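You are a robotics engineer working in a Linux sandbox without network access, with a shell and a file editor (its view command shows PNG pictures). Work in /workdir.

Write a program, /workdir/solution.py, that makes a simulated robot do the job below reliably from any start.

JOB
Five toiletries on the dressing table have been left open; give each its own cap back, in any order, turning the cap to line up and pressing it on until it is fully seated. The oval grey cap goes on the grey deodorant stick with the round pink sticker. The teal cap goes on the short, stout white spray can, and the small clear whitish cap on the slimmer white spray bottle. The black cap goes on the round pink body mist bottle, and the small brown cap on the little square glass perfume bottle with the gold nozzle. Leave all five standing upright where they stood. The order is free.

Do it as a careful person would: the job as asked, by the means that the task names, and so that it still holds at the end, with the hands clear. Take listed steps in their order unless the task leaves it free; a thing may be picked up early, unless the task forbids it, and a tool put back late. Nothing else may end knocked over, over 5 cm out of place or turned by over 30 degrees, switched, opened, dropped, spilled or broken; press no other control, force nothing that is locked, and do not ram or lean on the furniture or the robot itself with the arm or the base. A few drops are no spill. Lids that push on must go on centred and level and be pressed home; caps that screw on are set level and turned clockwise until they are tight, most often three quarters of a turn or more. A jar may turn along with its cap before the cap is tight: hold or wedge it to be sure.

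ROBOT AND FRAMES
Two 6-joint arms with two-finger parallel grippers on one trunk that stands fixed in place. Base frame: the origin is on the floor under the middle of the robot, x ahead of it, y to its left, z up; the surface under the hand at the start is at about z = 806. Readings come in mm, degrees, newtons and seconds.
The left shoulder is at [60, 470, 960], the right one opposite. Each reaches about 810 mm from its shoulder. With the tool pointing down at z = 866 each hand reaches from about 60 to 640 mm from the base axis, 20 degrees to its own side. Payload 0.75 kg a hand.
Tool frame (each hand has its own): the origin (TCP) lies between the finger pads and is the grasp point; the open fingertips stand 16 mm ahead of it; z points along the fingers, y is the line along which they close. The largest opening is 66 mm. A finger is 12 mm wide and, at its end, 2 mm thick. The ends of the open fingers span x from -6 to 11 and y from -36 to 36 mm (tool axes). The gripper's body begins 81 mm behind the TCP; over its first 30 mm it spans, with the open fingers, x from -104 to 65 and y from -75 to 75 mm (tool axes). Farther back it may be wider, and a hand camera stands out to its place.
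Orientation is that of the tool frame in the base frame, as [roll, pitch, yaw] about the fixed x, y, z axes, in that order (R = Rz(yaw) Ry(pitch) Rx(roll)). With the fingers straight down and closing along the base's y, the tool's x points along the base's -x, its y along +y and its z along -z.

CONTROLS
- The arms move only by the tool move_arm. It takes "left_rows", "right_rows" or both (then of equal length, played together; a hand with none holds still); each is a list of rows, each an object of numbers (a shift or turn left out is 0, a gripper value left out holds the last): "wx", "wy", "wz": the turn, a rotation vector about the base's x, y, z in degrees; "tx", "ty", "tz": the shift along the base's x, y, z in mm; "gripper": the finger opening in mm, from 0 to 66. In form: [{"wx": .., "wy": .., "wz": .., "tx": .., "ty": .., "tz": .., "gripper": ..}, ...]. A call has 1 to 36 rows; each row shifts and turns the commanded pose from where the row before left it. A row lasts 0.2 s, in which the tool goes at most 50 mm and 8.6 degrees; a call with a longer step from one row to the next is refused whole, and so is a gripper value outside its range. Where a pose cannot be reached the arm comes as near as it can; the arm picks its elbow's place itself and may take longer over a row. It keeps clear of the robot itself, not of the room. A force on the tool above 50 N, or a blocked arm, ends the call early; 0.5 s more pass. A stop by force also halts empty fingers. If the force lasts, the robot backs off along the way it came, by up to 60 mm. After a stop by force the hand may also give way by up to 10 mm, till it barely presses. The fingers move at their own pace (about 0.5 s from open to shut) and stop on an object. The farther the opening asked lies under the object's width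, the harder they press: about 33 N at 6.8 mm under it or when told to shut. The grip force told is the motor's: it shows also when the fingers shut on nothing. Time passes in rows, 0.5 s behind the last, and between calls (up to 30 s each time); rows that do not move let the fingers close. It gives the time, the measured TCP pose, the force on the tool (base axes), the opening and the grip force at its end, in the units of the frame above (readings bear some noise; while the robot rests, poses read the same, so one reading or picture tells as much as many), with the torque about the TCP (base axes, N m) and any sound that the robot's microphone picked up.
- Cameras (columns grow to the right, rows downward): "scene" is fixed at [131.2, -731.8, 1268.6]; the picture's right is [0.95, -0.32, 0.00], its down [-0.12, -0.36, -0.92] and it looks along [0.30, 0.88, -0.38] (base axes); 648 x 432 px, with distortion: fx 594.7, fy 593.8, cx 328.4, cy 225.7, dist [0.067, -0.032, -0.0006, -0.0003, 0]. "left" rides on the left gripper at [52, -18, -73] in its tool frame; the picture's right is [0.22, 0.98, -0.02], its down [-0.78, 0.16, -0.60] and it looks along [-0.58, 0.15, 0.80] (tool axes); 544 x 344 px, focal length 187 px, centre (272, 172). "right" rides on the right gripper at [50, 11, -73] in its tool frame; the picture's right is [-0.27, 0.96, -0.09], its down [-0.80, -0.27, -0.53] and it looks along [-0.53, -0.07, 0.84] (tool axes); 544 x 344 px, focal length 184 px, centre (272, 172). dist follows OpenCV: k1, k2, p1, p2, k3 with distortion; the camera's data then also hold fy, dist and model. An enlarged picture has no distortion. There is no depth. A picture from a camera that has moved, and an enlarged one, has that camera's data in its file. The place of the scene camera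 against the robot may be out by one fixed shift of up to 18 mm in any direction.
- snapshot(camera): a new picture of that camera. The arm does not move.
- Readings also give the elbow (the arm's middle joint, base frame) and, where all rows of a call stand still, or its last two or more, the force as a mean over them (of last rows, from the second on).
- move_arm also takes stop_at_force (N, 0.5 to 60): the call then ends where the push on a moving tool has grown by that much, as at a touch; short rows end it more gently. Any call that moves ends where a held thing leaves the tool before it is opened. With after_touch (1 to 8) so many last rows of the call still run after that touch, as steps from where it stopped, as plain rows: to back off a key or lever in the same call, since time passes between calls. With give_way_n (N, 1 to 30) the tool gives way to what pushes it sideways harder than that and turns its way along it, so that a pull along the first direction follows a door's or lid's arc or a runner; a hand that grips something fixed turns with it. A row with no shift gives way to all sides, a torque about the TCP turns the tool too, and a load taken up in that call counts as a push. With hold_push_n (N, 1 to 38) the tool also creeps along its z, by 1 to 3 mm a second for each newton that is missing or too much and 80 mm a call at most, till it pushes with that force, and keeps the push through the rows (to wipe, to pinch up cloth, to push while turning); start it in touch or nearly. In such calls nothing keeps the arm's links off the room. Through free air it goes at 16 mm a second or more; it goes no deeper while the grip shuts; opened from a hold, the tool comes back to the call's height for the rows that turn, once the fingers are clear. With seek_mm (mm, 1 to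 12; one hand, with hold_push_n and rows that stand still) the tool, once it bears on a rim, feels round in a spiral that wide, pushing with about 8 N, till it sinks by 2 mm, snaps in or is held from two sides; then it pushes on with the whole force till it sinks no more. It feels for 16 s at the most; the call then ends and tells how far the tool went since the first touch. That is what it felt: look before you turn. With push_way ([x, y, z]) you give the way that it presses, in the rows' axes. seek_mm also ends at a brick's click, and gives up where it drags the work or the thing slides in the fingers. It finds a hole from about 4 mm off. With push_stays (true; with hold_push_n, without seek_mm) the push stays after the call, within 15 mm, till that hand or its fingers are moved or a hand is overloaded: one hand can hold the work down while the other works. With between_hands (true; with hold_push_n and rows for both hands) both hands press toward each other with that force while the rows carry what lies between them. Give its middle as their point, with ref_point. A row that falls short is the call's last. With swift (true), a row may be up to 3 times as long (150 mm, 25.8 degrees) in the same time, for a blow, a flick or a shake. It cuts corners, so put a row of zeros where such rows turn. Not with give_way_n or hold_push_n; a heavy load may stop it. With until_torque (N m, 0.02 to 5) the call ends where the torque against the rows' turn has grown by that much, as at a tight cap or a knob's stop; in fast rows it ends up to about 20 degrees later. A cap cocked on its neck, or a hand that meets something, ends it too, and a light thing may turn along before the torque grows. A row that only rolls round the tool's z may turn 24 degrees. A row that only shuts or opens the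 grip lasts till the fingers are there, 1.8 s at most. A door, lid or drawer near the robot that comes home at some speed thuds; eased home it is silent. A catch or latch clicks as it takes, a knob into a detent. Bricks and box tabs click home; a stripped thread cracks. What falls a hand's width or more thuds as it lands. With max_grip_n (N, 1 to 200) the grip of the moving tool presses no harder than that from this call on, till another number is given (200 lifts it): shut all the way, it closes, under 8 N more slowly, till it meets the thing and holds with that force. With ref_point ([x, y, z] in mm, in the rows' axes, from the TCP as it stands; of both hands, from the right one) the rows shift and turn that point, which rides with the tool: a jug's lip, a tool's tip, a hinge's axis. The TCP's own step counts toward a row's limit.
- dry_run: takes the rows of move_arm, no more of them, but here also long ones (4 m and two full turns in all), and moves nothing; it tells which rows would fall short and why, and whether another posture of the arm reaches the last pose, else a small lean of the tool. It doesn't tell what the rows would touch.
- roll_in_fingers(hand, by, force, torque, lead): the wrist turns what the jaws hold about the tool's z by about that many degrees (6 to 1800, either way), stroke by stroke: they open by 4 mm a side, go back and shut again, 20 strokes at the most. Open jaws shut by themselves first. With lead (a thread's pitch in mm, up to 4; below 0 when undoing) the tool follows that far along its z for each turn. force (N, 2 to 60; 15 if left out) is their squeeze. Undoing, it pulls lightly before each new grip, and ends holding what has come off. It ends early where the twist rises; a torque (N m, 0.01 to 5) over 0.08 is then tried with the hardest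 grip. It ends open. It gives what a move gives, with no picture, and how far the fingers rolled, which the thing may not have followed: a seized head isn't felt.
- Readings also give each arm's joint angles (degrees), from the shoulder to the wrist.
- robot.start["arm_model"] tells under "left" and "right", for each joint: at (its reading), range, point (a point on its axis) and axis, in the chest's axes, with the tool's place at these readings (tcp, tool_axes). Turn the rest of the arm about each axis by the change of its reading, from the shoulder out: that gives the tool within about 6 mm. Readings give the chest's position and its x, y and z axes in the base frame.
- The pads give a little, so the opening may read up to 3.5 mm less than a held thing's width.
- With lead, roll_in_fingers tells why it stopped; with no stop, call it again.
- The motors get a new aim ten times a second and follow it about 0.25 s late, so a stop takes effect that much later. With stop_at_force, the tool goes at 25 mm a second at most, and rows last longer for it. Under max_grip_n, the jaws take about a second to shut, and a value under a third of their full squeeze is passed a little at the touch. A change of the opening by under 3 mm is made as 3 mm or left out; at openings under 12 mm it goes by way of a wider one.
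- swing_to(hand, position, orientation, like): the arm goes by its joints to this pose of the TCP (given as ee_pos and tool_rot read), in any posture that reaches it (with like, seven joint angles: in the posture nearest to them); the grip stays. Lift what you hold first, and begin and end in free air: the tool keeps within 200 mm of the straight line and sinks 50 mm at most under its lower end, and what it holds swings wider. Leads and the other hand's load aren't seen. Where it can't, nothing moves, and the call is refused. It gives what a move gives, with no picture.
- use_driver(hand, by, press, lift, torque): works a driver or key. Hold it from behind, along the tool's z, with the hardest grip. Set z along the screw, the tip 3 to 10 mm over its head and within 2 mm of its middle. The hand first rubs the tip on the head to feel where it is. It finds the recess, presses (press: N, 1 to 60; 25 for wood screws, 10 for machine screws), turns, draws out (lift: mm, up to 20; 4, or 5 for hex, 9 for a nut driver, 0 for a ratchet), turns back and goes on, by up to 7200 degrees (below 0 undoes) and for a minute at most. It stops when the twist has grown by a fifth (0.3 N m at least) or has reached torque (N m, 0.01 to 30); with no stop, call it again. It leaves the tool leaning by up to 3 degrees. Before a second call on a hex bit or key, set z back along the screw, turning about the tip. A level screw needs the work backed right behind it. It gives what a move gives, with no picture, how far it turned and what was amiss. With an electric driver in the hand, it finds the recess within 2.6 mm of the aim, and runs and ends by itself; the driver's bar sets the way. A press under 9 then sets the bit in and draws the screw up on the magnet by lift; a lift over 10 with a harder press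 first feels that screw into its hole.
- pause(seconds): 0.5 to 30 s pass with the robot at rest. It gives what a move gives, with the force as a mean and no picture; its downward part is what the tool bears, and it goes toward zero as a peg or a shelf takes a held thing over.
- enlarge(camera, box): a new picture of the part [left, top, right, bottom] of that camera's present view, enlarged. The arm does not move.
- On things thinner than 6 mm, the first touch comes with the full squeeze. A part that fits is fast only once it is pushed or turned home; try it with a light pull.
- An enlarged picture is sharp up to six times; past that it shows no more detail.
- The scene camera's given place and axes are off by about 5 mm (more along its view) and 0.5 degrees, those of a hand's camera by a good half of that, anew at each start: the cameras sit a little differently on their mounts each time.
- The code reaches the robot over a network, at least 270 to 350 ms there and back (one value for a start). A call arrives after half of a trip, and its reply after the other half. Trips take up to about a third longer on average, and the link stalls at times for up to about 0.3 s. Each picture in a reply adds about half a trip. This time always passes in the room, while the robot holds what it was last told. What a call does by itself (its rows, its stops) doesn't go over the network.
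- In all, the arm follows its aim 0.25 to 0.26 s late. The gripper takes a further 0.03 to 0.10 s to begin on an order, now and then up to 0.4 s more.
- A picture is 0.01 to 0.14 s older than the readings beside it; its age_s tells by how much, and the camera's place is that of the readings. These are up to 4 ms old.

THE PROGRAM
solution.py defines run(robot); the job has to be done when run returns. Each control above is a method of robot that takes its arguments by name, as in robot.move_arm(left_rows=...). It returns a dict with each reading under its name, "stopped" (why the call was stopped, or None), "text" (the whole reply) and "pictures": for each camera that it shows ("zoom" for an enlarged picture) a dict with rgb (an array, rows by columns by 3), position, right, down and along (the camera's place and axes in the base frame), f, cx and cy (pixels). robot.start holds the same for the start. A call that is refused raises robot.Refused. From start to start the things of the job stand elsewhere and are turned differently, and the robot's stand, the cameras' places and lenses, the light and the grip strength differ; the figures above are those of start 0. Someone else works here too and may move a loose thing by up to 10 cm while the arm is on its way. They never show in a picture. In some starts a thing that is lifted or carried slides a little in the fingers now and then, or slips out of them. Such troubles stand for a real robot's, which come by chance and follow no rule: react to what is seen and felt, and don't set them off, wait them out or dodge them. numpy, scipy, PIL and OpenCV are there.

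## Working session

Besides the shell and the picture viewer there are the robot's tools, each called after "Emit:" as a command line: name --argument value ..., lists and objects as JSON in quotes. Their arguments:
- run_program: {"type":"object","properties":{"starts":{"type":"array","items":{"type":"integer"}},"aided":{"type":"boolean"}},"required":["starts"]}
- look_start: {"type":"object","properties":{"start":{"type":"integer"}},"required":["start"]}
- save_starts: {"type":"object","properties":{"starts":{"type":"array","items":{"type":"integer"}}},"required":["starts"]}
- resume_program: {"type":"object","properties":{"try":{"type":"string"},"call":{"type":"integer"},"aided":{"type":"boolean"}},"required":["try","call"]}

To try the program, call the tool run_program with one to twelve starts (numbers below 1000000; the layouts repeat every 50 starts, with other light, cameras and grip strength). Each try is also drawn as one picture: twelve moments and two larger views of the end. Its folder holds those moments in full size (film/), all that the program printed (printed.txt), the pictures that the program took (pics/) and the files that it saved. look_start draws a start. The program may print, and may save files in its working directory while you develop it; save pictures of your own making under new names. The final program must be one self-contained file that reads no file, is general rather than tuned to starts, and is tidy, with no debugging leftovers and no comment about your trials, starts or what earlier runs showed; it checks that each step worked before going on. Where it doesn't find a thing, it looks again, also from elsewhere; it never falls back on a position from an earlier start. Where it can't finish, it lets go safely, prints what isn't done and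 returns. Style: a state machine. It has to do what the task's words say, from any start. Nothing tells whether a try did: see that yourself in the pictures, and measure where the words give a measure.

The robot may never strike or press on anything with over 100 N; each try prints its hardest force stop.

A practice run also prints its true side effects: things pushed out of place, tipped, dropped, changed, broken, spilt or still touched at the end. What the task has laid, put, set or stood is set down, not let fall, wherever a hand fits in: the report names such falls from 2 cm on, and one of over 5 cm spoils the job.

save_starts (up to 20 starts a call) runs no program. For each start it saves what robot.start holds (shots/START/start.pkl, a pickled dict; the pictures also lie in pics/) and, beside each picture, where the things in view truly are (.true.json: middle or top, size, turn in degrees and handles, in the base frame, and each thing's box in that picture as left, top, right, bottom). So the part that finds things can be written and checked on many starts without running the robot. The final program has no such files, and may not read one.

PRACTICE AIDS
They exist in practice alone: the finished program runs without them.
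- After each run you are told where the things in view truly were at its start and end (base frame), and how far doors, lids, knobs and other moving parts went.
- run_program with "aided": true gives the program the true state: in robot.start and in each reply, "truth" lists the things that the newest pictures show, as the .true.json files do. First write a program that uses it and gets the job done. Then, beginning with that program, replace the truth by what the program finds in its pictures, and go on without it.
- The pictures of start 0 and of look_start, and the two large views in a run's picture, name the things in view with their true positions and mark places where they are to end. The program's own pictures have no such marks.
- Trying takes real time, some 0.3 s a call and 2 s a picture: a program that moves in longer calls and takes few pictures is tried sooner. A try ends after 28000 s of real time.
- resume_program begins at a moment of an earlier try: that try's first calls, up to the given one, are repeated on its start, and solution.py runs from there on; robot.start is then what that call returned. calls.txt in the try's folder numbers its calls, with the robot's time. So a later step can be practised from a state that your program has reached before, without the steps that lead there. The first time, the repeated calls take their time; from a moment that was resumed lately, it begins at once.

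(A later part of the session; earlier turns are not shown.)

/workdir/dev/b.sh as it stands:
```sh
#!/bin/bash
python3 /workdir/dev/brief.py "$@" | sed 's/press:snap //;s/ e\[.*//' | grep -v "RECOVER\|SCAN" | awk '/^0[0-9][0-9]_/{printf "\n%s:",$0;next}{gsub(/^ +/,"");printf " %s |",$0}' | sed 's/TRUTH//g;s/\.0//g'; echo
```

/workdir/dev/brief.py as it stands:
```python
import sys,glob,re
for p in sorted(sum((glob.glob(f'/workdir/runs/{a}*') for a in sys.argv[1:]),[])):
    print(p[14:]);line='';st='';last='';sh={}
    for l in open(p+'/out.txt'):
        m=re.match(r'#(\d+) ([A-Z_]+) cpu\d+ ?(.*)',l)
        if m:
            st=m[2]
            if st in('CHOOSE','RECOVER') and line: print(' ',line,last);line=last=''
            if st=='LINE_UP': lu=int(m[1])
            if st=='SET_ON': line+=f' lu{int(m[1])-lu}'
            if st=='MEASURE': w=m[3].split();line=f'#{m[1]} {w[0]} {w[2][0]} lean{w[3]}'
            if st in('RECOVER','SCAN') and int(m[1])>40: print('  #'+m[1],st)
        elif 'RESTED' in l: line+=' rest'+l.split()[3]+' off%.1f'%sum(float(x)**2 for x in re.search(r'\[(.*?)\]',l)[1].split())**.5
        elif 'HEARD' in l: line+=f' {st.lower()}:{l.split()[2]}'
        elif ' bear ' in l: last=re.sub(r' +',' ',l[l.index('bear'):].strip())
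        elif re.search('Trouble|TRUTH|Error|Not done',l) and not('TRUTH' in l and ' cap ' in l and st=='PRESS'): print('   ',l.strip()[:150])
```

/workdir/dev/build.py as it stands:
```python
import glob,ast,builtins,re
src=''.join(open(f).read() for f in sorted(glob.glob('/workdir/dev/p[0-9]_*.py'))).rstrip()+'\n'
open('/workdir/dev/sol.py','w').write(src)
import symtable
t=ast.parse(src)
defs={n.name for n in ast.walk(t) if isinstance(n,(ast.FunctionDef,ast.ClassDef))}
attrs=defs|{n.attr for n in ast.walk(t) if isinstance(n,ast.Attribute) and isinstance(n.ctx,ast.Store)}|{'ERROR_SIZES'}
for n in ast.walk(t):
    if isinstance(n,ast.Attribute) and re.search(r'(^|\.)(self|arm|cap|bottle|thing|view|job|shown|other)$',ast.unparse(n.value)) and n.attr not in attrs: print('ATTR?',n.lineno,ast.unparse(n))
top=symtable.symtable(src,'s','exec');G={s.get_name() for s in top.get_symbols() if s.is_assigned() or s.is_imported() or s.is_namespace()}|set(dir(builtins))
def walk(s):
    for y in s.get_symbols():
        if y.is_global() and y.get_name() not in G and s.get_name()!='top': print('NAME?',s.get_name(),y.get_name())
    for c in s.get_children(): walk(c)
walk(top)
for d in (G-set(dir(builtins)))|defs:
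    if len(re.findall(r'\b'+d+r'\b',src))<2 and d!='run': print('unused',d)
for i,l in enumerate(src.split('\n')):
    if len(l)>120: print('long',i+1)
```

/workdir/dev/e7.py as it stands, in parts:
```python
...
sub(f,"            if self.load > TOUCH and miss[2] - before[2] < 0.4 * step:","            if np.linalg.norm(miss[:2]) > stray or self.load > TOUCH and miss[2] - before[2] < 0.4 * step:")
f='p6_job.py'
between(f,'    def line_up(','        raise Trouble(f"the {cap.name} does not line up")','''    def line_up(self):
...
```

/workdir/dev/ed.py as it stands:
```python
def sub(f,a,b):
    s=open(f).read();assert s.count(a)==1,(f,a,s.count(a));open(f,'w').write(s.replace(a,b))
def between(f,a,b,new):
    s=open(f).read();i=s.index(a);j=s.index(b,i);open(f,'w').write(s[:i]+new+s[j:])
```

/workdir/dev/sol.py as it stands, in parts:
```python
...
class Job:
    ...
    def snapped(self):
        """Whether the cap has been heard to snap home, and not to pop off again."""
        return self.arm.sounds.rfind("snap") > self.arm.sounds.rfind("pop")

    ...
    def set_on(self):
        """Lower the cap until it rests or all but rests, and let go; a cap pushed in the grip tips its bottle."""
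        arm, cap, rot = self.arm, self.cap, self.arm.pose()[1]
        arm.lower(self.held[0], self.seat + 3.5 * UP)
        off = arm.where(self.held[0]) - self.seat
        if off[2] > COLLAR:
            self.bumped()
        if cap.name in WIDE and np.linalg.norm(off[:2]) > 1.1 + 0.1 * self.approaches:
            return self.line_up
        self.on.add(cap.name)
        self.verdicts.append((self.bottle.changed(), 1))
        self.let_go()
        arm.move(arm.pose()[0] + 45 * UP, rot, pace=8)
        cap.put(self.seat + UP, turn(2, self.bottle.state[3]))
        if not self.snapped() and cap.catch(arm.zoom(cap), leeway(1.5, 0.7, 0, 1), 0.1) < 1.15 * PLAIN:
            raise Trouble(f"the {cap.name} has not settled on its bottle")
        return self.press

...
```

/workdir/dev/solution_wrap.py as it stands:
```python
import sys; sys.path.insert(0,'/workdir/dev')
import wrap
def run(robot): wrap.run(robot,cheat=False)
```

```bash
cd /workdir/dev; python3 - <<'E'
from ed import sub
sub('p6_job.py',"> 1.1 + 0.1 * self.approaches:","> 1.1 + 0.1 * self.approaches and not self.snapped():")
sub('brief.py',"""            if st=='LINE_UP': lu=int(m[1])
            if st=='SET_ON': line+=f' lu{int(m[1])-lu}'
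""","""            if st=='LINE_UP': line+='L'
            if st=='SET_ON': line+='S'
""")
E
python3 build.py; cp sol.py sol_040.py; cp solution_wrap.py ../solution.py
```

```text
(no output)
```

Emit:
run_program --starts '[39,1039,2014,2017,2021,2012,2027,2009,1041,1035]' --aided true

```text
start 39: the program ran to its end; ended at 868 s after 485 calls; force stops 0; side effects: none; picture: runs/040_start39/film.png
truly, at the start (base frame, mm): deodorant stick middle [521.0, 305.0, 752.0], turned -26.0 degrees; dry shampoo can middle [553.0, 92.0, 747.0], turned 93.0 degrees; small face mist middle [507.0, -15.0, 749.0], turned 100.0 degrees; pink body mist middle [467.0, -123.0, 751.0], turned -82.0 degrees; square perfume bottle middle [527.0, -158.0, 742.0], turned 48.0 degrees; pink body mist spray button middle [467.0, -123.0, 801.0], slid to -0.0 (shut 0.0, open 4.0); square perfume bottle cap middle [353.0, -161.0, 722.0], turned -133.0 degrees; pink body mist cap middle [354.0, -59.0, 723.0], turned -99.0 degrees; dry shampoo can cap middle [388.0, 129.0, 725.0], turned -116.0 degrees; small face mist spray button middle [507.0, -15.0, 797.0], slid to -0.0 (shut 0.0, open 4.0); square perfume bottle spray button middle [527.0, -158.0, 784.0], slid to -0.0 (shut 0.0, open 4.0); small face mist cap middle [358.0, 44.0, 722.0], turned -125.0 degrees; deodorant stick cap middle [379.0, 222.0, 724.0], turned -93.0 degrees; green mousse can cap middle [616.0, 92.0, 898.0], turned -106.0 degrees; dry shampoo can spray button middle [553.0, 92.0, 795.0], slid to -0.0 (shut 0.0, open 4.0); setting spray cap middle [598.0, -272.0, 913.0], turned -136.0 degrees
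truly, at the end (base frame, mm): deodorant stick middle [521.0, 305.0, 752.0], turned -26.0 degrees; dry shampoo can middle [553.0, 92.0, 747.0], turned 93.0 degrees; small face mist middle [507.0, -15.0, 749.0], turned 100.0 degrees; pink body mist middle [467.0, -123.0, 751.0], turned -82.0 degrees; square perfume bottle middle [527.0, -158.0, 742.0], turned 48.0 degrees; charging cable plug middle [320.0, -424.0, 712.0], turned 102.0 degrees; no smoking sign middle [393.0, -396.0, 709.0], turned -98.0 degrees; white charging cable middle [354.0, -444.0, 712.0]; mascara cap middle [528.0, -359.0, 780.0], turned -143.0 degrees; charging cable plug middle [371.0, -470.0, 714.0], turned -106.0 degrees; no entry sign middle [410.0, -428.0, 711.0], turned -100.0 degrees; cotton pad jar lid middle [505.0, -498.0, 855.0], turned -93.0 degrees; deodorant stick cap middle [521.0, 305.0, 789.0], turned -26.0 degrees; pink body mist cap middle [467.0, -123.0, 800.0], turned -116.0 degrees; speaker power button middle [523.0, 423.0, 746.0], slid to -0.0 (shut 0.0, open 1.0); speaker play button middle [523.0, 397.0, 746.0], slid to -0.0 (shut 0.0, open 1.0)
truly, parts that move: pink body mist spray button slides from 0 (shut) to 4 (open) mm: -0 at the start, -0 to -0 on the way, -0 at the end; small face mist spray button slides from 0 (shut) to 4 (open) mm: -0 at the start, -0 to -0 on the way, -0 at the end; square perfume bottle spray button slides from 0 (shut) to 4 (open) mm: -0 at the start, -0 to -0 on the way, -0 at the end; dry shampoo can spray button slides from 0 (shut) to 4 (open) mm: -0 at the start, -0 to -0 on the way, -0 at the end; curler handle turns from 0 (shut) to 15 (open) degrees: -0 at the start, -0 to -0 on the way, -0 at the end; drop-shaped perfume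 bottle spray button slides from 0 (shut) to 4 (open) mm: -0 at the start, -0 to -0 on the way, -0 at the end; peach perfume bottle spray button slides from 0 (shut) to 4 (open) mm: -0 at the start, -0 to -0 on the way, -0 at the end; speaker play button slides from 0 (shut) to 1 (open) mm: -0 at the start, -0 to -0 on the way, -0 at the end
done 5

start 1039: the program ran to its end; ended at 838 s after 464 calls; force stops 0; side effects: none; picture: runs/040_start1039/film.png
truly, at the start (base frame, mm): deodorant stick middle [521.0, 305.0, 752.0], turned -26.0 degrees; dry shampoo can middle [553.0, 92.0, 747.0], turned 93.0 degrees; small face mist middle [507.0, -15.0, 749.0], turned 100.0 degrees; pink body mist middle [467.0, -123.0, 751.0], turned -82.0 degrees; square perfume bottle middle [527.0, -158.0, 742.0], turned 48.0 degrees; pink body mist spray button middle [467.0, -123.0, 801.0], slid to -0.0 (shut 0.0, open 4.0); small face mist spray button middle [507.0, -15.0, 797.0], slid to -0.0 (shut 0.0, open 4.0); pink body mist cap middle [354.0, -59.0, 723.0], turned -99.0 degrees; square perfume bottle cap middle [352.0, -161.0, 722.0], turned -133.0 degrees; square perfume bottle spray button middle [527.0, -158.0, 784.0], slid to -0.0 (shut 0.0, open 4.0); dry shampoo can cap middle [388.0, 129.0, 725.0], turned -116.0 degrees; green mousse can cap middle [616.0, 92.0, 898.0], turned -106.0 degrees; setting spray cap middle [598.0, -272.0, 913.0], turned -136.0 degrees; deodorant stick cap middle [379.0, 222.0, 724.0], turned -93.0 degrees; small face mist cap middle [358.0, 44.0, 722.0], turned -125.0 degrees; dry shampoo can spray button middle [553.0, 92.0, 795.0], slid to -0.0 (shut 0.0, open 4.0)
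truly, at the end (base frame, mm): deodorant stick middle [521.0, 305.0, 752.0], turned -26.0 degrees; dry shampoo can middle [553.0, 91.0, 747.0], turned 93.0 degrees; small face mist middle [507.0, -15.0, 749.0], turned 100.0 degrees; pink body mist middle [467.0, -123.0, 751.0], turned -82.0 degrees; square perfume bottle middle [528.0, -157.0, 742.0], turned 47.0 degrees; charging cable plug middle [320.0, -424.0, 712.0], turned 102.0 degrees; no smoking sign middle [392.0, -396.0, 709.0], turned -98.0 degrees; white charging cable middle [354.0, -444.0, 712.0]; mascara cap middle [528.0, -359.0, 780.0], turned -143.0 degrees; charging cable plug middle [371.0, -470.0, 714.0], turned -106.0 degrees; no entry sign middle [410.0, -428.0, 711.0], turned -100.0 degrees; cotton pad jar lid middle [504.0, -498.0, 855.0], turned -93.0 degrees; deodorant stick cap middle [521.0, 305.0, 789.0], turned -26.0 degrees; pink body mist cap middle [467.0, -123.0, 800.0], turned -100.0 degrees; speaker play button middle [523.0, 397.0, 746.0], slid to -0.0 (shut 0.0, open 1.0); cotton pad middle [504.0, -498.0, 811.0]
truly, parts that move: pink body mist spray button slides from 0 (shut) to 4 (open) mm: -0 at the start, -0 to -0 on the way, -0 at the end; small face mist spray button slides from 0 (shut) to 4 (open) mm: -0 at the start, -0 to -0 on the way, -0 at the end; square perfume bottle spray button slides from 0 (shut) to 4 (open) mm: -0 at the start, -0 to -0 on the way, -0 at the end; dry shampoo can spray button slides from 0 (shut) to 4 (open) mm: -0 at the start, -0 to -0 on the way, -0 at the end; curler handle turns from 0 (shut) to 15 (open) degrees: -0 at the start, -0 to -0 on the way, -0 at the end; drop-shaped perfume bottle spray button slides from 0 (shut) to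 4 (open) mm: -0 at the start, -0 to -0 on the way, -0 at the end; peach perfume bottle spray button slides from 0 (shut) to 4 (open) mm: -0 at the start, -0 to -0 on the way, -0 at the end; deodorant spray button slides from 0 (shut) to 3 (open) mm: -0 at the start, -0 to -0 on the way, -0 at the end
done 5

start 2014: the program ran to its end; ended at 893 s after 499 calls; force stops 0; side effects: none; picture: runs/040_start2014/film.png
truly, at the start (base frame, mm): deodorant stick middle [496.0, 194.0, 747.0], turned -67.0 degrees; dry shampoo can middle [451.0, 8.0, 743.0], turned -108.0 degrees; small face mist middle [491.0, -67.0, 745.0], turned -113.0 degrees; pink body mist middle [520.0, -131.0, 747.0], turned -138.0 degrees; square perfume bottle middle [404.0, -187.0, 736.0], turned -137.0 degrees; dry shampoo can spray button middle [451.0, 8.0, 792.0], slid to -0.0 (shut 0.0, open 4.0); square perfume bottle spray button middle [404.0, -187.0, 776.0], slid to -0.0 (shut 0.0, open 4.0); dry shampoo can cap middle [381.0, 113.0, 720.0], turned -132.0 degrees; small face mist cap middle [373.0, 30.0, 717.0], turned -64.0 degrees; small face mist spray button middle [491.0, -67.0, 794.0], slid to -0.0 (shut 0.0, open 4.0); deodorant stick cap middle [391.0, 219.0, 719.0], turned -94.0 degrees; square perfume bottle cap middle [353.0, -150.0, 716.0], turned -128.0 degrees; green mousse can cap middle [635.0, 86.0, 900.0], turned -68.0 degrees; pink body mist cap middle [370.0, -73.0, 718.0], turned -71.0 degrees; setting spray cap middle [601.0, -285.0, 912.0], turned -87.0 degrees; round perfume bottle cap middle [648.0, 210.0, 898.0], turned -98.0 degrees
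truly, at the end (base frame, mm): deodorant stick middle [496.0, 194.0, 747.0], turned -67.0 degrees; dry shampoo can middle [450.0, 9.0, 743.0], turned -109.0 degrees; small face mist middle [491.0, -67.0, 745.0], turned -113.0 degrees; pink body mist middle [520.0, -131.0, 747.0], turned -138.0 degrees; square perfume bottle middle [408.0, -185.0, 736.0], turned -137.0 degrees; square perfume bottle cap middle [408.0, -185.0, 775.0], turned -70.0 degrees; charging cable plug middle [321.0, -432.0, 707.0], turned 100.0 degrees; white charging cable middle [361.0, -441.0, 707.0]; no smoking sign middle [395.0, -405.0, 704.0], turned -99.0 degrees; charging cable plug middle [371.0, -480.0, 709.0], turned -107.0 degrees; no entry sign middle [412.0, -439.0, 705.0], turned -101.0 degrees; cotton pad jar lid middle [506.0, -510.0, 851.0], turned -94.0 degrees; setting spray cap middle [601.0, -285.0, 912.0], turned -87.0 degrees; cotton pad middle [506.0, -510.0, 807.0]; silver mascara middle [532.0, -371.0, 747.0], turned -144.0 degrees; speaker power button middle [540.0, 420.0, 741.0], slid to -0.0 (shut 0.0, open 1.0)
truly, parts that move: dry shampoo can spray button slides from 0 (shut) to 4 (open) mm: -0 at the start, -0 to -0 on the way, -0 at the end; square perfume bottle spray button slides from 0 (shut) to 4 (open) mm: -0 at the start, -0 to -0 on the way, -0 at the end; small face mist spray button slides from 0 (shut) to 4 (open) mm: -0 at the start, -0 to -0 on the way, -0 at the end; speaker play button slides from 0 (shut) to 1 (open) mm: -0 at the start, -0 to -0 on the way, -0 at the end; deodorant spray button slides from 0 (shut) to 3 (open) mm: -0 at the start, -0 to -0 on the way, -0 at the end; pink body mist spray button slides from 0 (shut) to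 4 (open) mm: -0 at the start, -0 to -0 on the way, -0 at the end; drop-shaped perfume bottle spray button slides from 0 (shut) to 4 (open) mm: -0 at the start, -0 to -0 on the way, -0 at the end; curler handle turns from 0 (shut) to 15 (open) degrees: -0 at the start, -0 to -0 on the way, -0 at the end
done 5

start 2017: the program ran to its end; ended at 953 s after 549 calls; force stops 0; side effects: none; picture: runs/040_start2017/film.png
truly, at the start (base frame, mm): deodorant stick middle [397.0, 391.0, 749.0], turned 154.0 degrees; dry shampoo can middle [536.0, 357.0, 746.0], turned 156.0 degrees; small face mist middle [429.0, 113.0, 747.0], turned 104.0 degrees; pink body mist middle [513.0, 11.0, 749.0], turned -22.0 degrees; square perfume bottle middle [463.0, -104.0, 738.0], turned 61.0 degrees; round perfume bottle cap middle [619.0, 347.0, 899.0], turned -88.0 degrees; dry shampoo can spray button middle [536.0, 357.0, 795.0], slid to -0.0 (shut 0.0, open 4.0); drop-shaped perfume bottle cap middle [633.0, 406.0, 881.0], turned -86.0 degrees; drop-shaped perfume bottle spray button middle [633.0, 406.0, 880.0], slid to -0.0 (shut 0.0, open 4.0); lilac liner brush middle [579.0, 365.0, 801.0], turned -168.0 degrees; travel atomiser cap middle [618.0, 453.0, 871.0], turned -82.0 degrees; green mousse can cap middle [617.0, 226.0, 904.0], turned -87.0 degrees; deodorant stick cap middle [361.0, 300.0, 721.0], turned -26.0 degrees; tall perfume bottle cap middle [646.0, 461.0, 924.0], turned -75.0 degrees; round perfume bottle middle [619.0, 347.0, 845.0], turned -88.0 degrees; peach perfume bottle spray button middle [657.0, 357.0, 889.0], slid to -0.0 (shut 0.0, open 4.0)
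truly, at the end (base frame, mm): deodorant stick middle [398.0, 390.0, 749.0], turned 154.0 degrees; dry shampoo can middle [535.0, 358.0, 746.0], turned 156.0 degrees; small face mist middle [429.0, 114.0, 747.0], turned 101.0 degrees; pink body mist middle [513.0, 11.0, 749.0], turned -22.0 degrees; square perfume bottle middle [463.0, -104.0, 738.0], turned 60.0 degrees; deodorant stick cap middle [398.0, 390.0, 785.0], turned -24.0 degrees; charging cable plug middle [406.0, -340.0, 710.0], turned 111.0 degrees; dry shampoo can cap middle [535.0, 358.0, 797.0], turned 159.0 degrees; dry shampoo can spray button middle [535.0, 358.0, 795.0], slid to -0.0 (shut 0.0, open 4.0); white charging cable middle [444.0, -354.0, 709.0]; no smoking sign middle [474.0, -300.0, 707.0], turned -89.0 degrees; lilac liner brush middle [579.0, 365.0, 801.0], turned -168.0 degrees; portable radio speaker middle [501.0, 526.0, 724.0], turned -80.0 degrees; no entry sign middle [497.0, -330.0, 708.0], turned -91.0 degrees; square perfume bottle cap middle [463.0, -104.0, 777.0], turned -158.0 degrees; travel atomiser cap middle [618.0, 453.0, 871.0], turned -82.0 degrees
truly, parts that move: dry shampoo can spray button slides from 0 (shut) to 4 (open) mm: -0 at the start, -0 to -0 on the way, -0 at the end; drop-shaped perfume bottle spray button slides from 0 (shut) to 4 (open) mm: -0 at the start, -0 to -0 on the way, -0 at the end; peach perfume bottle spray button slides from 0 (shut) to 4 (open) mm: -0 at the start, -0 to -0 on the way, -0 at the end; small face mist spray button slides from 0 (shut) to 4 (open) mm: -0 at the start, -0 to -0 on the way, -0 at the end; square perfume bottle spray button slides from 0 (shut) to 4 (open) mm: -0 at the start, -0 to 0.4 on the way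, -0 at the end; pink body mist spray button slides from 0 (shut) to 4 (open) mm: -0 at the start, -0 to -0 on the way, -0 at the end; speaker play button slides from 0 (shut) to 1 (open) mm: -0 at the start, -0 to -0 on the way, -0 at the end; speaker power button slides from 0 (shut) to 1 (open) mm: -0 at the start, -0 to -0 on the way, -0 at the end
done 5

start 2021: the program ran to its end; ended at 792 s after 412 calls; force stops 0; side effects: none; picture: runs/040_start2021/film.png
truly, at the start (base frame, mm): deodorant stick middle [524.0, 241.0, 766.0], turned 131.0 degrees; dry shampoo can middle [549.0, 46.0, 763.0], turned -9.0 degrees; small face mist middle [462.0, -62.0, 767.0], turned -55.0 degrees; pink body mist middle [541.0, -217.0, 769.0], turned -162.0 degrees; square perfume bottle middle [404.0, -247.0, 756.0], turned -47.0 degrees; square perfume bottle spray button middle [404.0, -247.0, 797.0], slid to -0.0 (shut 0.0, open 4.0); small face mist spray button middle [462.0, -62.0, 820.0], slid to -0.0 (shut 0.0, open 4.0); pink body mist spray button middle [541.0, -217.0, 824.0], slid to -0.0 (shut 0.0, open 4.0); square perfume bottle cap middle [381.0, -153.0, 736.0], turned -143.0 degrees; setting spray cap middle [625.0, -278.0, 930.0], turned -160.0 degrees; pink body mist cap middle [387.0, -51.0, 738.0], turned -97.0 degrees; deodorant stick cap middle [399.0, 231.0, 738.0], turned -92.0 degrees; dry shampoo can cap middle [404.0, 129.0, 739.0], turned -78.0 degrees; setting spray middle [625.0, -278.0, 869.0], turned -160.0 degrees; roll-on cap middle [614.0, -125.0, 803.0], turned -109.0 degrees; powder jar lid middle [646.0, -209.0, 840.0], turned -97.0 degrees
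truly, at the end (base frame, mm): deodorant stick middle [525.0, 241.0, 766.0], turned 131.0 degrees; dry shampoo can middle [549.0, 46.0, 763.0], turned -9.0 degrees; small face mist middle [461.0, -62.0, 767.0], turned -54.0 degrees; pink body mist middle [542.0, -215.0, 769.0], turned -162.0 degrees; square perfume bottle middle [404.0, -247.0, 756.0], turned -47.0 degrees; square perfume bottle cap middle [404.0, -247.0, 796.0], turned 177.0 degrees; charging cable plug middle [349.0, -437.0, 727.0], turned 105.0 degrees; no smoking sign middle [423.0, -406.0, 723.0], turned -97.0 degrees; white charging cable middle [392.0, -461.0, 726.0]; charging cable plug middle [402.0, -484.0, 728.0], turned -105.0 degrees; no entry sign middle [442.0, -440.0, 725.0], turned -99.0 degrees; pink body mist cap middle [542.0, -215.0, 823.0], turned -107.0 degrees; cotton pad jar lid middle [540.0, -510.0, 874.0], turned -92.0 degrees; speaker play button middle [545.0, 413.0, 761.0], slid to -0.0 (shut 0.0, open 1.0); speaker power button middle [544.0, 440.0, 761.0], slid to -0.0 (shut 0.0, open 1.0); small face mist cap middle [461.0, -62.0, 817.0], turned -62.0 degrees
truly, parts that move: square perfume bottle spray button slides from 0 (shut) to 4 (open) mm: -0 at the start, -0 to -0 on the way, -0 at the end; small face mist spray button slides from 0 (shut) to 4 (open) mm: -0 at the start, -0 to -0 on the way, -0 at the end; pink body mist spray button slides from 0 (shut) to 4 (open) mm: -0 at the start, -0 to -0 on the way, -0 at the end; drop-shaped perfume bottle spray button slides from 0 (shut) to 4 (open) mm: -0 at the start, -0 to -0 on the way, -0 at the end; dry shampoo can spray button slides from 0 (shut) to 4 (open) mm: -0 at the start, -0 to -0 on the way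, -0 at the end; curler handle turns from 0 (shut) to 15 (open) degrees: -0 at the start, -0 to -0 on the way, -0 at the end; deodorant spray button slides from 0 (shut) to 3 (open) mm: -0 at the start, -0 to -0 on the way, -0 at the end; speaker play button slides from 0 (shut) to 1 (open) mm: -0 at the start, -0 to -0 on the way, -0 at the end
done 5

start 2012: the program ran to its end; ended at 773 s after 426 calls; force stops 0; side effects: none; picture: runs/040_start2012/film.png
truly, at the start (base frame, mm): deodorant stick middle [518.0, 224.0, 787.0], turned -149.0 degrees; dry shampoo can middle [439.0, 254.0, 782.0], turned -23.0 degrees; small face mist middle [525.0, 64.0, 786.0], turned 153.0 degrees; pink body mist middle [505.0, -103.0, 788.0], turned 17.0 degrees; square perfume bottle middle [429.0, -153.0, 776.0], turned -157.0 degrees; dry shampoo can spray button middle [439.0, 254.0, 829.0], slid to -0.0 (shut 0.0, open 4.0); square perfume bottle spray button middle [429.0, -153.0, 818.0], slid to -0.0 (shut 0.0, open 4.0); round perfume bottle cap middle [607.0, 250.0, 943.0], turned -91.0 degrees; pink body mist spray button middle [505.0, -103.0, 842.0], slid to -0.0 (shut 0.0, open 4.0); green mousse can cap middle [603.0, 131.0, 934.0], turned -61.0 degrees; deodorant stick cap middle [353.0, 221.0, 758.0], turned -71.0 degrees; lilac liner brush middle [568.0, 271.0, 841.0], turned -171.0 degrees; dry shampoo can cap middle [364.0, 124.0, 758.0], turned -123.0 degrees; small face mist spray button middle [525.0, 64.0, 839.0], slid to -0.0 (shut 0.0, open 4.0); square perfume bottle cap middle [365.0, -143.0, 756.0], turned -87.0 degrees; round perfume bottle middle [607.0, 250.0, 886.0], turned -91.0 degrees
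truly, at the end (base frame, mm): deodorant stick middle [518.0, 224.0, 787.0], turned -149.0 degrees; dry shampoo can middle [436.0, 255.0, 782.0], turned -23.0 degrees; small face mist middle [525.0, 64.0, 786.0], turned 153.0 degrees; pink body mist middle [505.0, -104.0, 788.0], turned 17.0 degrees; square perfume bottle middle [430.0, -153.0, 776.0], turned -157.0 degrees; dry shampoo can cap middle [436.0, 255.0, 830.0], turned -116.0 degrees; dry shampoo can spray button middle [436.0, 255.0, 829.0], slid to -0.0 (shut 0.0, open 4.0); charging cable plug middle [366.0, -418.0, 746.0], turned 110.0 degrees; speaker power button middle [476.0, 443.0, 781.0], slid to -0.0 (shut 0.0, open 1.0); speaker play button middle [479.0, 417.0, 781.0], slid to -0.0 (shut 0.0, open 1.0); square perfume bottle cap middle [430.0, -153.0, 816.0], turned -57.0 degrees; no smoking sign middle [434.0, -382.0, 743.0], turned -92.0 degrees; white charging cable middle [408.0, -438.0, 746.0]; portable radio speaker middle [499.0, 433.0, 761.0], turned -83.0 degrees; charging cable plug middle [421.0, -458.0, 748.0], turned -100.0 degrees; no entry sign middle [456.0, -412.0, 744.0], turned -94.0 degrees
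truly, parts that move: dry shampoo can spray button slides from 0 (shut) to 4 (open) mm: -0 at the start, -0 to -0 on the way, -0 at the end; square perfume bottle spray button slides from 0 (shut) to 4 (open) mm: -0 at the start, -0 to -0 on the way, -0 at the end; pink body mist spray button slides from 0 (shut) to 4 (open) mm: -0 at the start, -0 to -0 on the way, -0 at the end; small face mist spray button slides from 0 (shut) to 4 (open) mm: -0 at the start, -0 to -0 on the way, -0 at the end; drop-shaped perfume bottle spray button slides from 0 (shut) to 4 (open) mm: -0 at the start, -0 to -0 on the way, -0 at the end; peach perfume bottle spray button slides from 0 (shut) to 4 (open) mm: -0 at the start, -0 to -0 on the way, -0 at the end; speaker play button slides from 0 (shut) to 1 (open) mm: -0 at the start, -0 to -0 on the way, -0 at the end; curler handle turns from 0 (shut) to 15 (open) degrees: -0 at the start, -0 to -0 on the way, -0 at the end
done 5

start 2027: the program ran to its end; ended at 873 s after 473 calls; force stops 0; side effects: none; picture: runs/040_start2027/film.png
truly, at the start (base frame, mm): deodorant stick middle [423.0, 292.0, 739.0], turned -49.0 degrees; dry shampoo can middle [445.0, 201.0, 734.0], turned -17.0 degrees; small face mist middle [418.0, 135.0, 739.0], turned -80.0 degrees; pink body mist middle [474.0, -14.0, 741.0], turned 123.0 degrees; square perfume bottle middle [432.0, -215.0, 729.0], turned 47.0 degrees; square perfume bottle spray button middle [432.0, -215.0, 769.0], slid to -0.0 (shut 0.0, open 4.0); pink body mist spray button middle [474.0, -14.0, 795.0], slid to -0.0 (shut 0.0, open 4.0); setting spray cap middle [622.0, -206.0, 899.0], turned -132.0 degrees; square perfume bottle cap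 middle [379.0, -102.0, 709.0], turned -101.0 degrees; setting spray middle [622.0, -206.0, 839.0], turned -132.0 degrees; pink body mist cap middle [369.0, -21.0, 712.0], turned -103.0 degrees; powder jar lid middle [635.0, -149.0, 813.0], turned -89.0 degrees; mascara cap middle [558.0, -298.0, 767.0], turned -139.0 degrees; powder jar middle [635.0, -149.0, 801.0], turned -89.0 degrees; round perfume bottle cap middle [624.0, 283.0, 889.0], turned -93.0 degrees; roll-on cap middle [609.0, -59.0, 773.0], turned -149.0 degrees
truly, at the end (base frame, mm): deodorant stick middle [424.0, 292.0, 739.0], turned -49.0 degrees; dry shampoo can middle [445.0, 201.0, 734.0], turned -16.0 degrees; small face mist middle [418.0, 135.0, 739.0], turned -80.0 degrees; pink body mist middle [474.0, -14.0, 741.0], turned 123.0 degrees; square perfume bottle middle [432.0, -215.0, 729.0], turned 47.0 degrees; deodorant stick cap middle [424.0, 292.0, 774.0], turned -50.0 degrees; square perfume bottle cap middle [432.0, -215.0, 767.0], turned -86.0 degrees; charging cable plug middle [355.0, -377.0, 700.0], turned 106.0 degrees; white charging cable middle [391.0, -395.0, 700.0]; no smoking sign middle [426.0, -344.0, 697.0], turned -94.0 degrees; charging cable plug middle [409.0, -420.0, 702.0], turned -102.0 degrees; no entry sign middle [446.0, -375.0, 698.0], turned -96.0 degrees; speaker play button middle [501.0, 456.0, 734.0], slid to -0.0 (shut 0.0, open 1.0); speaker power button middle [499.0, 482.0, 734.0], slid to -0.0 (shut 0.0, open 1.0); cotton pad jar lid middle [544.0, -438.0, 843.0], turned -89.0 degrees; dry shampoo can cap middle [445.0, 201.0, 780.0], turned -103.0 degrees
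truly, parts that move: square perfume bottle spray button slides from 0 (shut) to 4 (open) mm: -0 at the start, -0 to -0 on the way, -0 at the end; pink body mist spray button slides from 0 (shut) to 4 (open) mm: -0 at the start, -0 to -0 on the way, -0 at the end; dry shampoo can spray button slides from 0 (shut) to 4 (open) mm: -0 at the start, -0 to -0 on the way, -0 at the end; small face mist spray button slides from 0 (shut) to 4 (open) mm: -0 at the start, -0 to -0 on the way, -0 at the end; drop-shaped perfume bottle spray button slides from 0 (shut) to 4 (open) mm: -0 at the start, -0 to -0 on the way, -0 at the end; peach perfume bottle spray button slides from 0 (shut) to 4 (open) mm: -0 at the start, -0 to -0 on the way, -0 at the end; curler handle turns from 0 (shut) to 15 (open) degrees: -0 at the start, -0 to -0 on the way, -0 at the end; speaker play button slides from 0 (shut) to 1 (open) mm: -0 at the start, -0 to -0 on the way, -0 at the end
done 5

start 2009: the program ran to its end; ended at 836 s after 458 calls; force stops 0; side effects: none; picture: runs/040_start2009/film.png
truly, at the start (base frame, mm): deodorant stick middle [361.0, 449.0, 764.0], turned 8.0 degrees; dry shampoo can middle [529.0, 187.0, 762.0], turned 74.0 degrees; small face mist middle [460.0, 169.0, 763.0], turned -67.0 degrees; pink body mist middle [552.0, 88.0, 765.0], turned 178.0 degrees; square perfume bottle middle [343.0, -184.0, 755.0], turned -96.0 degrees; small face mist spray button middle [460.0, 169.0, 814.0], slid to -0.0 (shut 0.0, open 4.0); dry shampoo can cap middle [350.0, 220.0, 738.0], turned -85.0 degrees; deodorant stick cap middle [329.0, 304.0, 736.0], turned -27.0 degrees; dry shampoo can spray button middle [529.0, 187.0, 813.0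], slid to -0.0 (shut 0.0, open 4.0); round perfume bottle cap middle [600.0, 337.0, 922.0], turned -83.0 degrees; green mousse can cap middle [611.0, 212.0, 925.0], turned -61.0 degrees; lilac liner brush middle [561.0, 357.0, 819.0], turned -169.0 degrees; round perfume bottle middle [600.0, 337.0, 864.0], turned -83.0 degrees; small face mist cap middle [368.0, 118.0, 735.0], turned -77.0 degrees; drop-shaped perfume bottle spray button middle [617.0, 398.0, 902.0], slid to -0.0 (shut 0.0, open 4.0); drop-shaped perfume bottle cap middle [617.0, 398.0, 902.0], turned -86.0 degrees
truly, at the end (base frame, mm): deodorant stick middle [360.0, 450.0, 764.0], turned 9.0 degrees; dry shampoo can middle [529.0, 187.0, 762.0], turned 74.0 degrees; small face mist middle [461.0, 169.0, 763.0], turned -68.0 degrees; pink body mist middle [552.0, 88.0, 765.0], turned 178.0 degrees; square perfume bottle middle [343.0, -183.0, 755.0], turned -96.0 degrees; deodorant stick cap middle [360.0, 450.0, 801.0], turned 9.0 degrees; square perfume bottle cap middle [343.0, -183.0, 795.0], turned -87.0 degrees; charging cable plug middle [380.0, -366.0, 725.0], turned 110.0 degrees; speaker play button middle [461.0, 505.0, 760.0], slid to -0.0 (shut 0.0, open 1.0); white charging cable middle [427.0, -366.0, 725.0]; speaker power button middle [457.0, 532.0, 760.0], slid to -0.0 (shut 0.0, open 1.0); no smoking sign middle [450.0, -326.0, 721.0], turned -90.0 degrees; charging cable plug middle [439.0, -406.0, 726.0], turned -97.0 degrees; no entry sign middle [473.0, -357.0, 723.0], turned -92.0 degrees; portable radio speaker middle [482.0, 523.0, 739.0], turned -81.0 degrees; lilac liner brush middle [561.0, 357.0, 819.0], turned -169.0 degrees
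truly, parts that move: small face mist spray button slides from 0 (shut) to 4 (open) mm: -0 at the start, -0 to -0 on the way, -0 at the end; dry shampoo can spray button slides from 0 (shut) to 4 (open) mm: -0 at the start, -0 to -0 on the way, -0 at the end; drop-shaped perfume bottle spray button slides from 0 (shut) to 4 (open) mm: -0 at the start, -0 to -0 on the way, -0 at the end; square perfume bottle spray button slides from 0 (shut) to 4 (open) mm: -0 at the start, -0 to 0.4 on the way, -0 at the end; peach perfume bottle spray button slides from 0 (shut) to 4 (open) mm: -0 at the start, -0 to -0 on the way, -0 at the end; pink body mist spray button slides from 0 (shut) to 4 (open) mm: -0 at the start, -0 to -0 on the way, -0 at the end; curler handle turns from 0 (shut) to 15 (open) degrees: -0 at the start, -0 to -0 on the way, -0 at the end; speaker play button slides from 0 (shut) to 1 (open) mm: -0 at the start, -0 to -0 on the way, -0 at the end
done 5

start 1041: the program ran to its end; ended at 1112 s after 590 calls; force stops 0; side effects: none; picture: runs/040_start1041/film.png
truly, at the start (base frame, mm): deodorant stick middle [458.0, 353.0, 755.0], turned -155.0 degrees; dry shampoo can middle [540.0, 54.0, 750.0], turned -2.0 degrees; small face mist middle [447.0, 173.0, 752.0], turned 72.0 degrees; pink body mist middle [481.0, -71.0, 754.0], turned 57.0 degrees; square perfume bottle middle [435.0, -225.0, 744.0], turned 116.0 degrees; small face mist spray button middle [447.0, 173.0, 803.0], slid to -0.0 (shut 0.0, open 4.0); round perfume bottle cap middle [633.0, 240.0, 911.0], turned -98.0 degrees; pink body mist spray button middle [481.0, -71.0, 806.0], slid to -0.0 (shut 0.0, open 4.0); green mousse can cap middle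 [622.0, 116.0, 907.0], turned -138.0 degrees; deodorant stick cap middle [371.0, 252.0, 725.0], turned -66.0 degrees; dry shampoo can cap middle [373.0, 168.0, 727.0], turned -102.0 degrees; square perfume bottle cap middle [326.0, -125.0, 724.0], turned -36.0 degrees; pink body mist cap middle [350.0, -41.0, 725.0], turned -105.0 degrees; square perfume bottle spray button middle [435.0, -225.0, 787.0], slid to -0.0 (shut 0.0, open 4.0); lilac liner brush middle [596.0, 265.0, 806.0], turned -178.0 degrees; drop-shaped perfume bottle spray button middle [657.0, 296.0, 891.0], slid to -0.0 (shut 0.0, open 4.0)
truly, at the end (base frame, mm): deodorant stick middle [459.0, 353.0, 755.0], turned -155.0 degrees; dry shampoo can middle [539.0, 55.0, 750.0], turned -3.0 degrees; small face mist middle [450.0, 170.0, 752.0], turned 72.0 degrees; pink body mist middle [479.0, -73.0, 754.0], turned 58.0 degrees; square perfume bottle middle [438.0, -223.0, 744.0], turned 116.0 degrees; deodorant stick cap middle [459.0, 353.0, 792.0], turned 25.0 degrees; square perfume bottle cap middle [438.0, -223.0, 786.0], turned -119.0 degrees; charging cable plug middle [307.0, -407.0, 714.0], turned 100.0 degrees; white charging cable middle [349.0, -417.0, 714.0]; no smoking sign middle [381.0, -379.0, 710.0], turned -99.0 degrees; mascara cap middle [519.0, -344.0, 777.0], turned -144.0 degrees; charging cable plug middle [358.0, -455.0, 715.0], turned -106.0 degrees; cotton pad jar lid middle [494.0, -485.0, 859.0], turned -94.0 degrees; no entry sign middle [399.0, -413.0, 712.0], turned -101.0 degrees; cotton pad middle [494.0, -485.0, 814.0]; setting spray cap middle [592.0, -256.0, 904.0], turned -136.0 degrees
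truly, parts that move: small face mist spray button slides from 0 (shut) to 4 (open) mm: -0 at the start, -0 to -0 on the way, -0 at the end; pink body mist spray button slides from 0 (shut) to 4 (open) mm: -0 at the start, -0 to -0 on the way, -0 at the end; square perfume bottle spray button slides from 0 (shut) to 4 (open) mm: -0 at the start, -0 to -0 on the way, -0 at the end; drop-shaped perfume bottle spray button slides from 0 (shut) to 4 (open) mm: -0 at the start, -0 to -0 on the way, -0 at the end; curler handle turns from 0 (shut) to 15 (open) degrees: -0 at the start, -0 to -0 on the way, -0 at the end; peach perfume bottle spray button slides from 0 (shut) to 4 (open) mm: -0 at the start, -0 to -0 on the way, -0 at the end; dry shampoo can spray button slides from 0 (shut) to 4 (open) mm: -0 at the start, -0 to -0 on the way, -0 at the end; deodorant spray button slides from 0 (shut) to 3 (open) mm: -0 at the start, -0 to -0 on the way, -0 at the end
done 5 {'oval cap': 1, 'teal cap': 1, 'black cap': 2, 'clear cap': 1, 'brown cap': 1}

start 1035: the program ran to its end; ended at 1396 s after 726 calls; force stops 0; side effects: none; picture: runs/040_start1035/film.png
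truly, at the start (base frame, mm): deodorant stick middle [398.0, 325.0, 738.0], turned -164.0 degrees; dry shampoo can middle [503.0, 191.0, 733.0], turned 111.0 degrees; small face mist middle [477.0, 70.0, 738.0], turned 159.0 degrees; pink body mist middle [462.0, -69.0, 740.0], turned -81.0 degrees; square perfume bottle middle [424.0, -197.0, 728.0], turned -76.0 degrees; pink body mist spray button middle [462.0, -69.0, 793.0], slid to -0.0 (shut 0.0, open 4.0); dry shampoo can spray button middle [503.0, 191.0, 778.0], slid to -0.0 (shut 0.0, open 4.0); square perfume bottle spray button middle [424.0, -197.0, 768.0], slid to -0.0 (shut 0.0, open 4.0); round perfume bottle cap middle [633.0, 244.0, 886.0], turned -92.0 degrees; small face mist spray button middle [477.0, 70.0, 789.0], slid to -0.0 (shut 0.0, open 4.0); green mousse can cap middle [637.0, 126.0, 878.0], turned -106.0 degrees; deodorant stick cap middle [381.0, 221.0, 711.0], turned -148.0 degrees; square perfume bottle cap middle [376.0, -139.0, 709.0], turned -109.0 degrees; pink body mist cap middle [401.0, -58.0, 711.0], turned -136.0 degrees; lilac liner brush middle [595.0, 265.0, 789.0], turned -172.0 degrees; drop-shaped perfume bottle spray button middle [651.0, 300.0, 867.0], slid to -0.0 (shut 0.0, open 4.0)
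truly, at the end (base frame, mm): deodorant stick middle [400.0, 325.0, 738.0], turned -164.0 degrees; dry shampoo can middle [506.0, 189.0, 733.0], turned 111.0 degrees; small face mist middle [477.0, 70.0, 738.0], turned 159.0 degrees; pink body mist middle [462.0, -69.0, 740.0], turned -81.0 degrees; square perfume bottle middle [424.0, -197.0, 728.0], turned -76.0 degrees; deodorant stick cap middle [400.0, 325.0, 773.0], turned -163.0 degrees; square perfume bottle spray button middle [424.0, -197.0, 768.0], slid to -0.0 (shut 0.0, open 4.0); charging cable plug middle [379.0, -413.0, 700.0], turned 107.0 degrees; square perfume bottle cap middle [397.0, -214.0, 705.0], turned 175.0 degrees; white charging cable middle [414.0, -430.0, 699.0]; no smoking sign middle [448.0, -379.0, 697.0], turned -93.0 degrees; speaker power button middle [507.0, 437.0, 733.0], slid to -0.0 (shut 0.0, open 1.0); speaker play button middle [509.0, 412.0, 733.0], slid to -0.0 (shut 0.0, open 1.0); charging cable plug middle [433.0, -454.0, 701.0], turned -101.0 degrees; no entry sign middle [468.0, -410.0, 698.0], turned -95.0 degrees; portable radio speaker middle [530.0, 427.0, 714.0], turned -84.0 degrees
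truly, parts that move: pink body mist spray button slides from 0 (shut) to 4 (open) mm: -0 at the start, -0 to -0 on the way, -0 at the end; dry shampoo can spray button slides from 0 (shut) to 4 (open) mm: -0 at the start, -0 to -0 on the way, -0 at the end; square perfume bottle spray button slides from 0 (shut) to 4 (open) mm: -0 at the start, -0 to -0 on the way, -0 at the end; small face mist spray button slides from 0 (shut) to 4 (open) mm: -0 at the start, -0 to -0 on the way, -0 at the end; drop-shaped perfume bottle spray button slides from 0 (shut) to 4 (open) mm: -0 at the start, -0 to -0 on the way, -0 at the end; curler handle turns from 0 (shut) to 15 (open) degrees: -0 at the start, -0 to -0 on the way, -0 at the end; deodorant spray button slides from 0 (shut) to 3 (open) mm: -0 at the start, -0 to -0 on the way, -0 at the end; speaker play button slides from 0 (shut) to 1 (open) mm: -0 at the start, -0 to -0 on the way, -0 at the end
done 4 {'oval cap': 1, 'teal cap': 1, 'clear cap': 1, 'black cap': 1, 'brown cap': 6}
```

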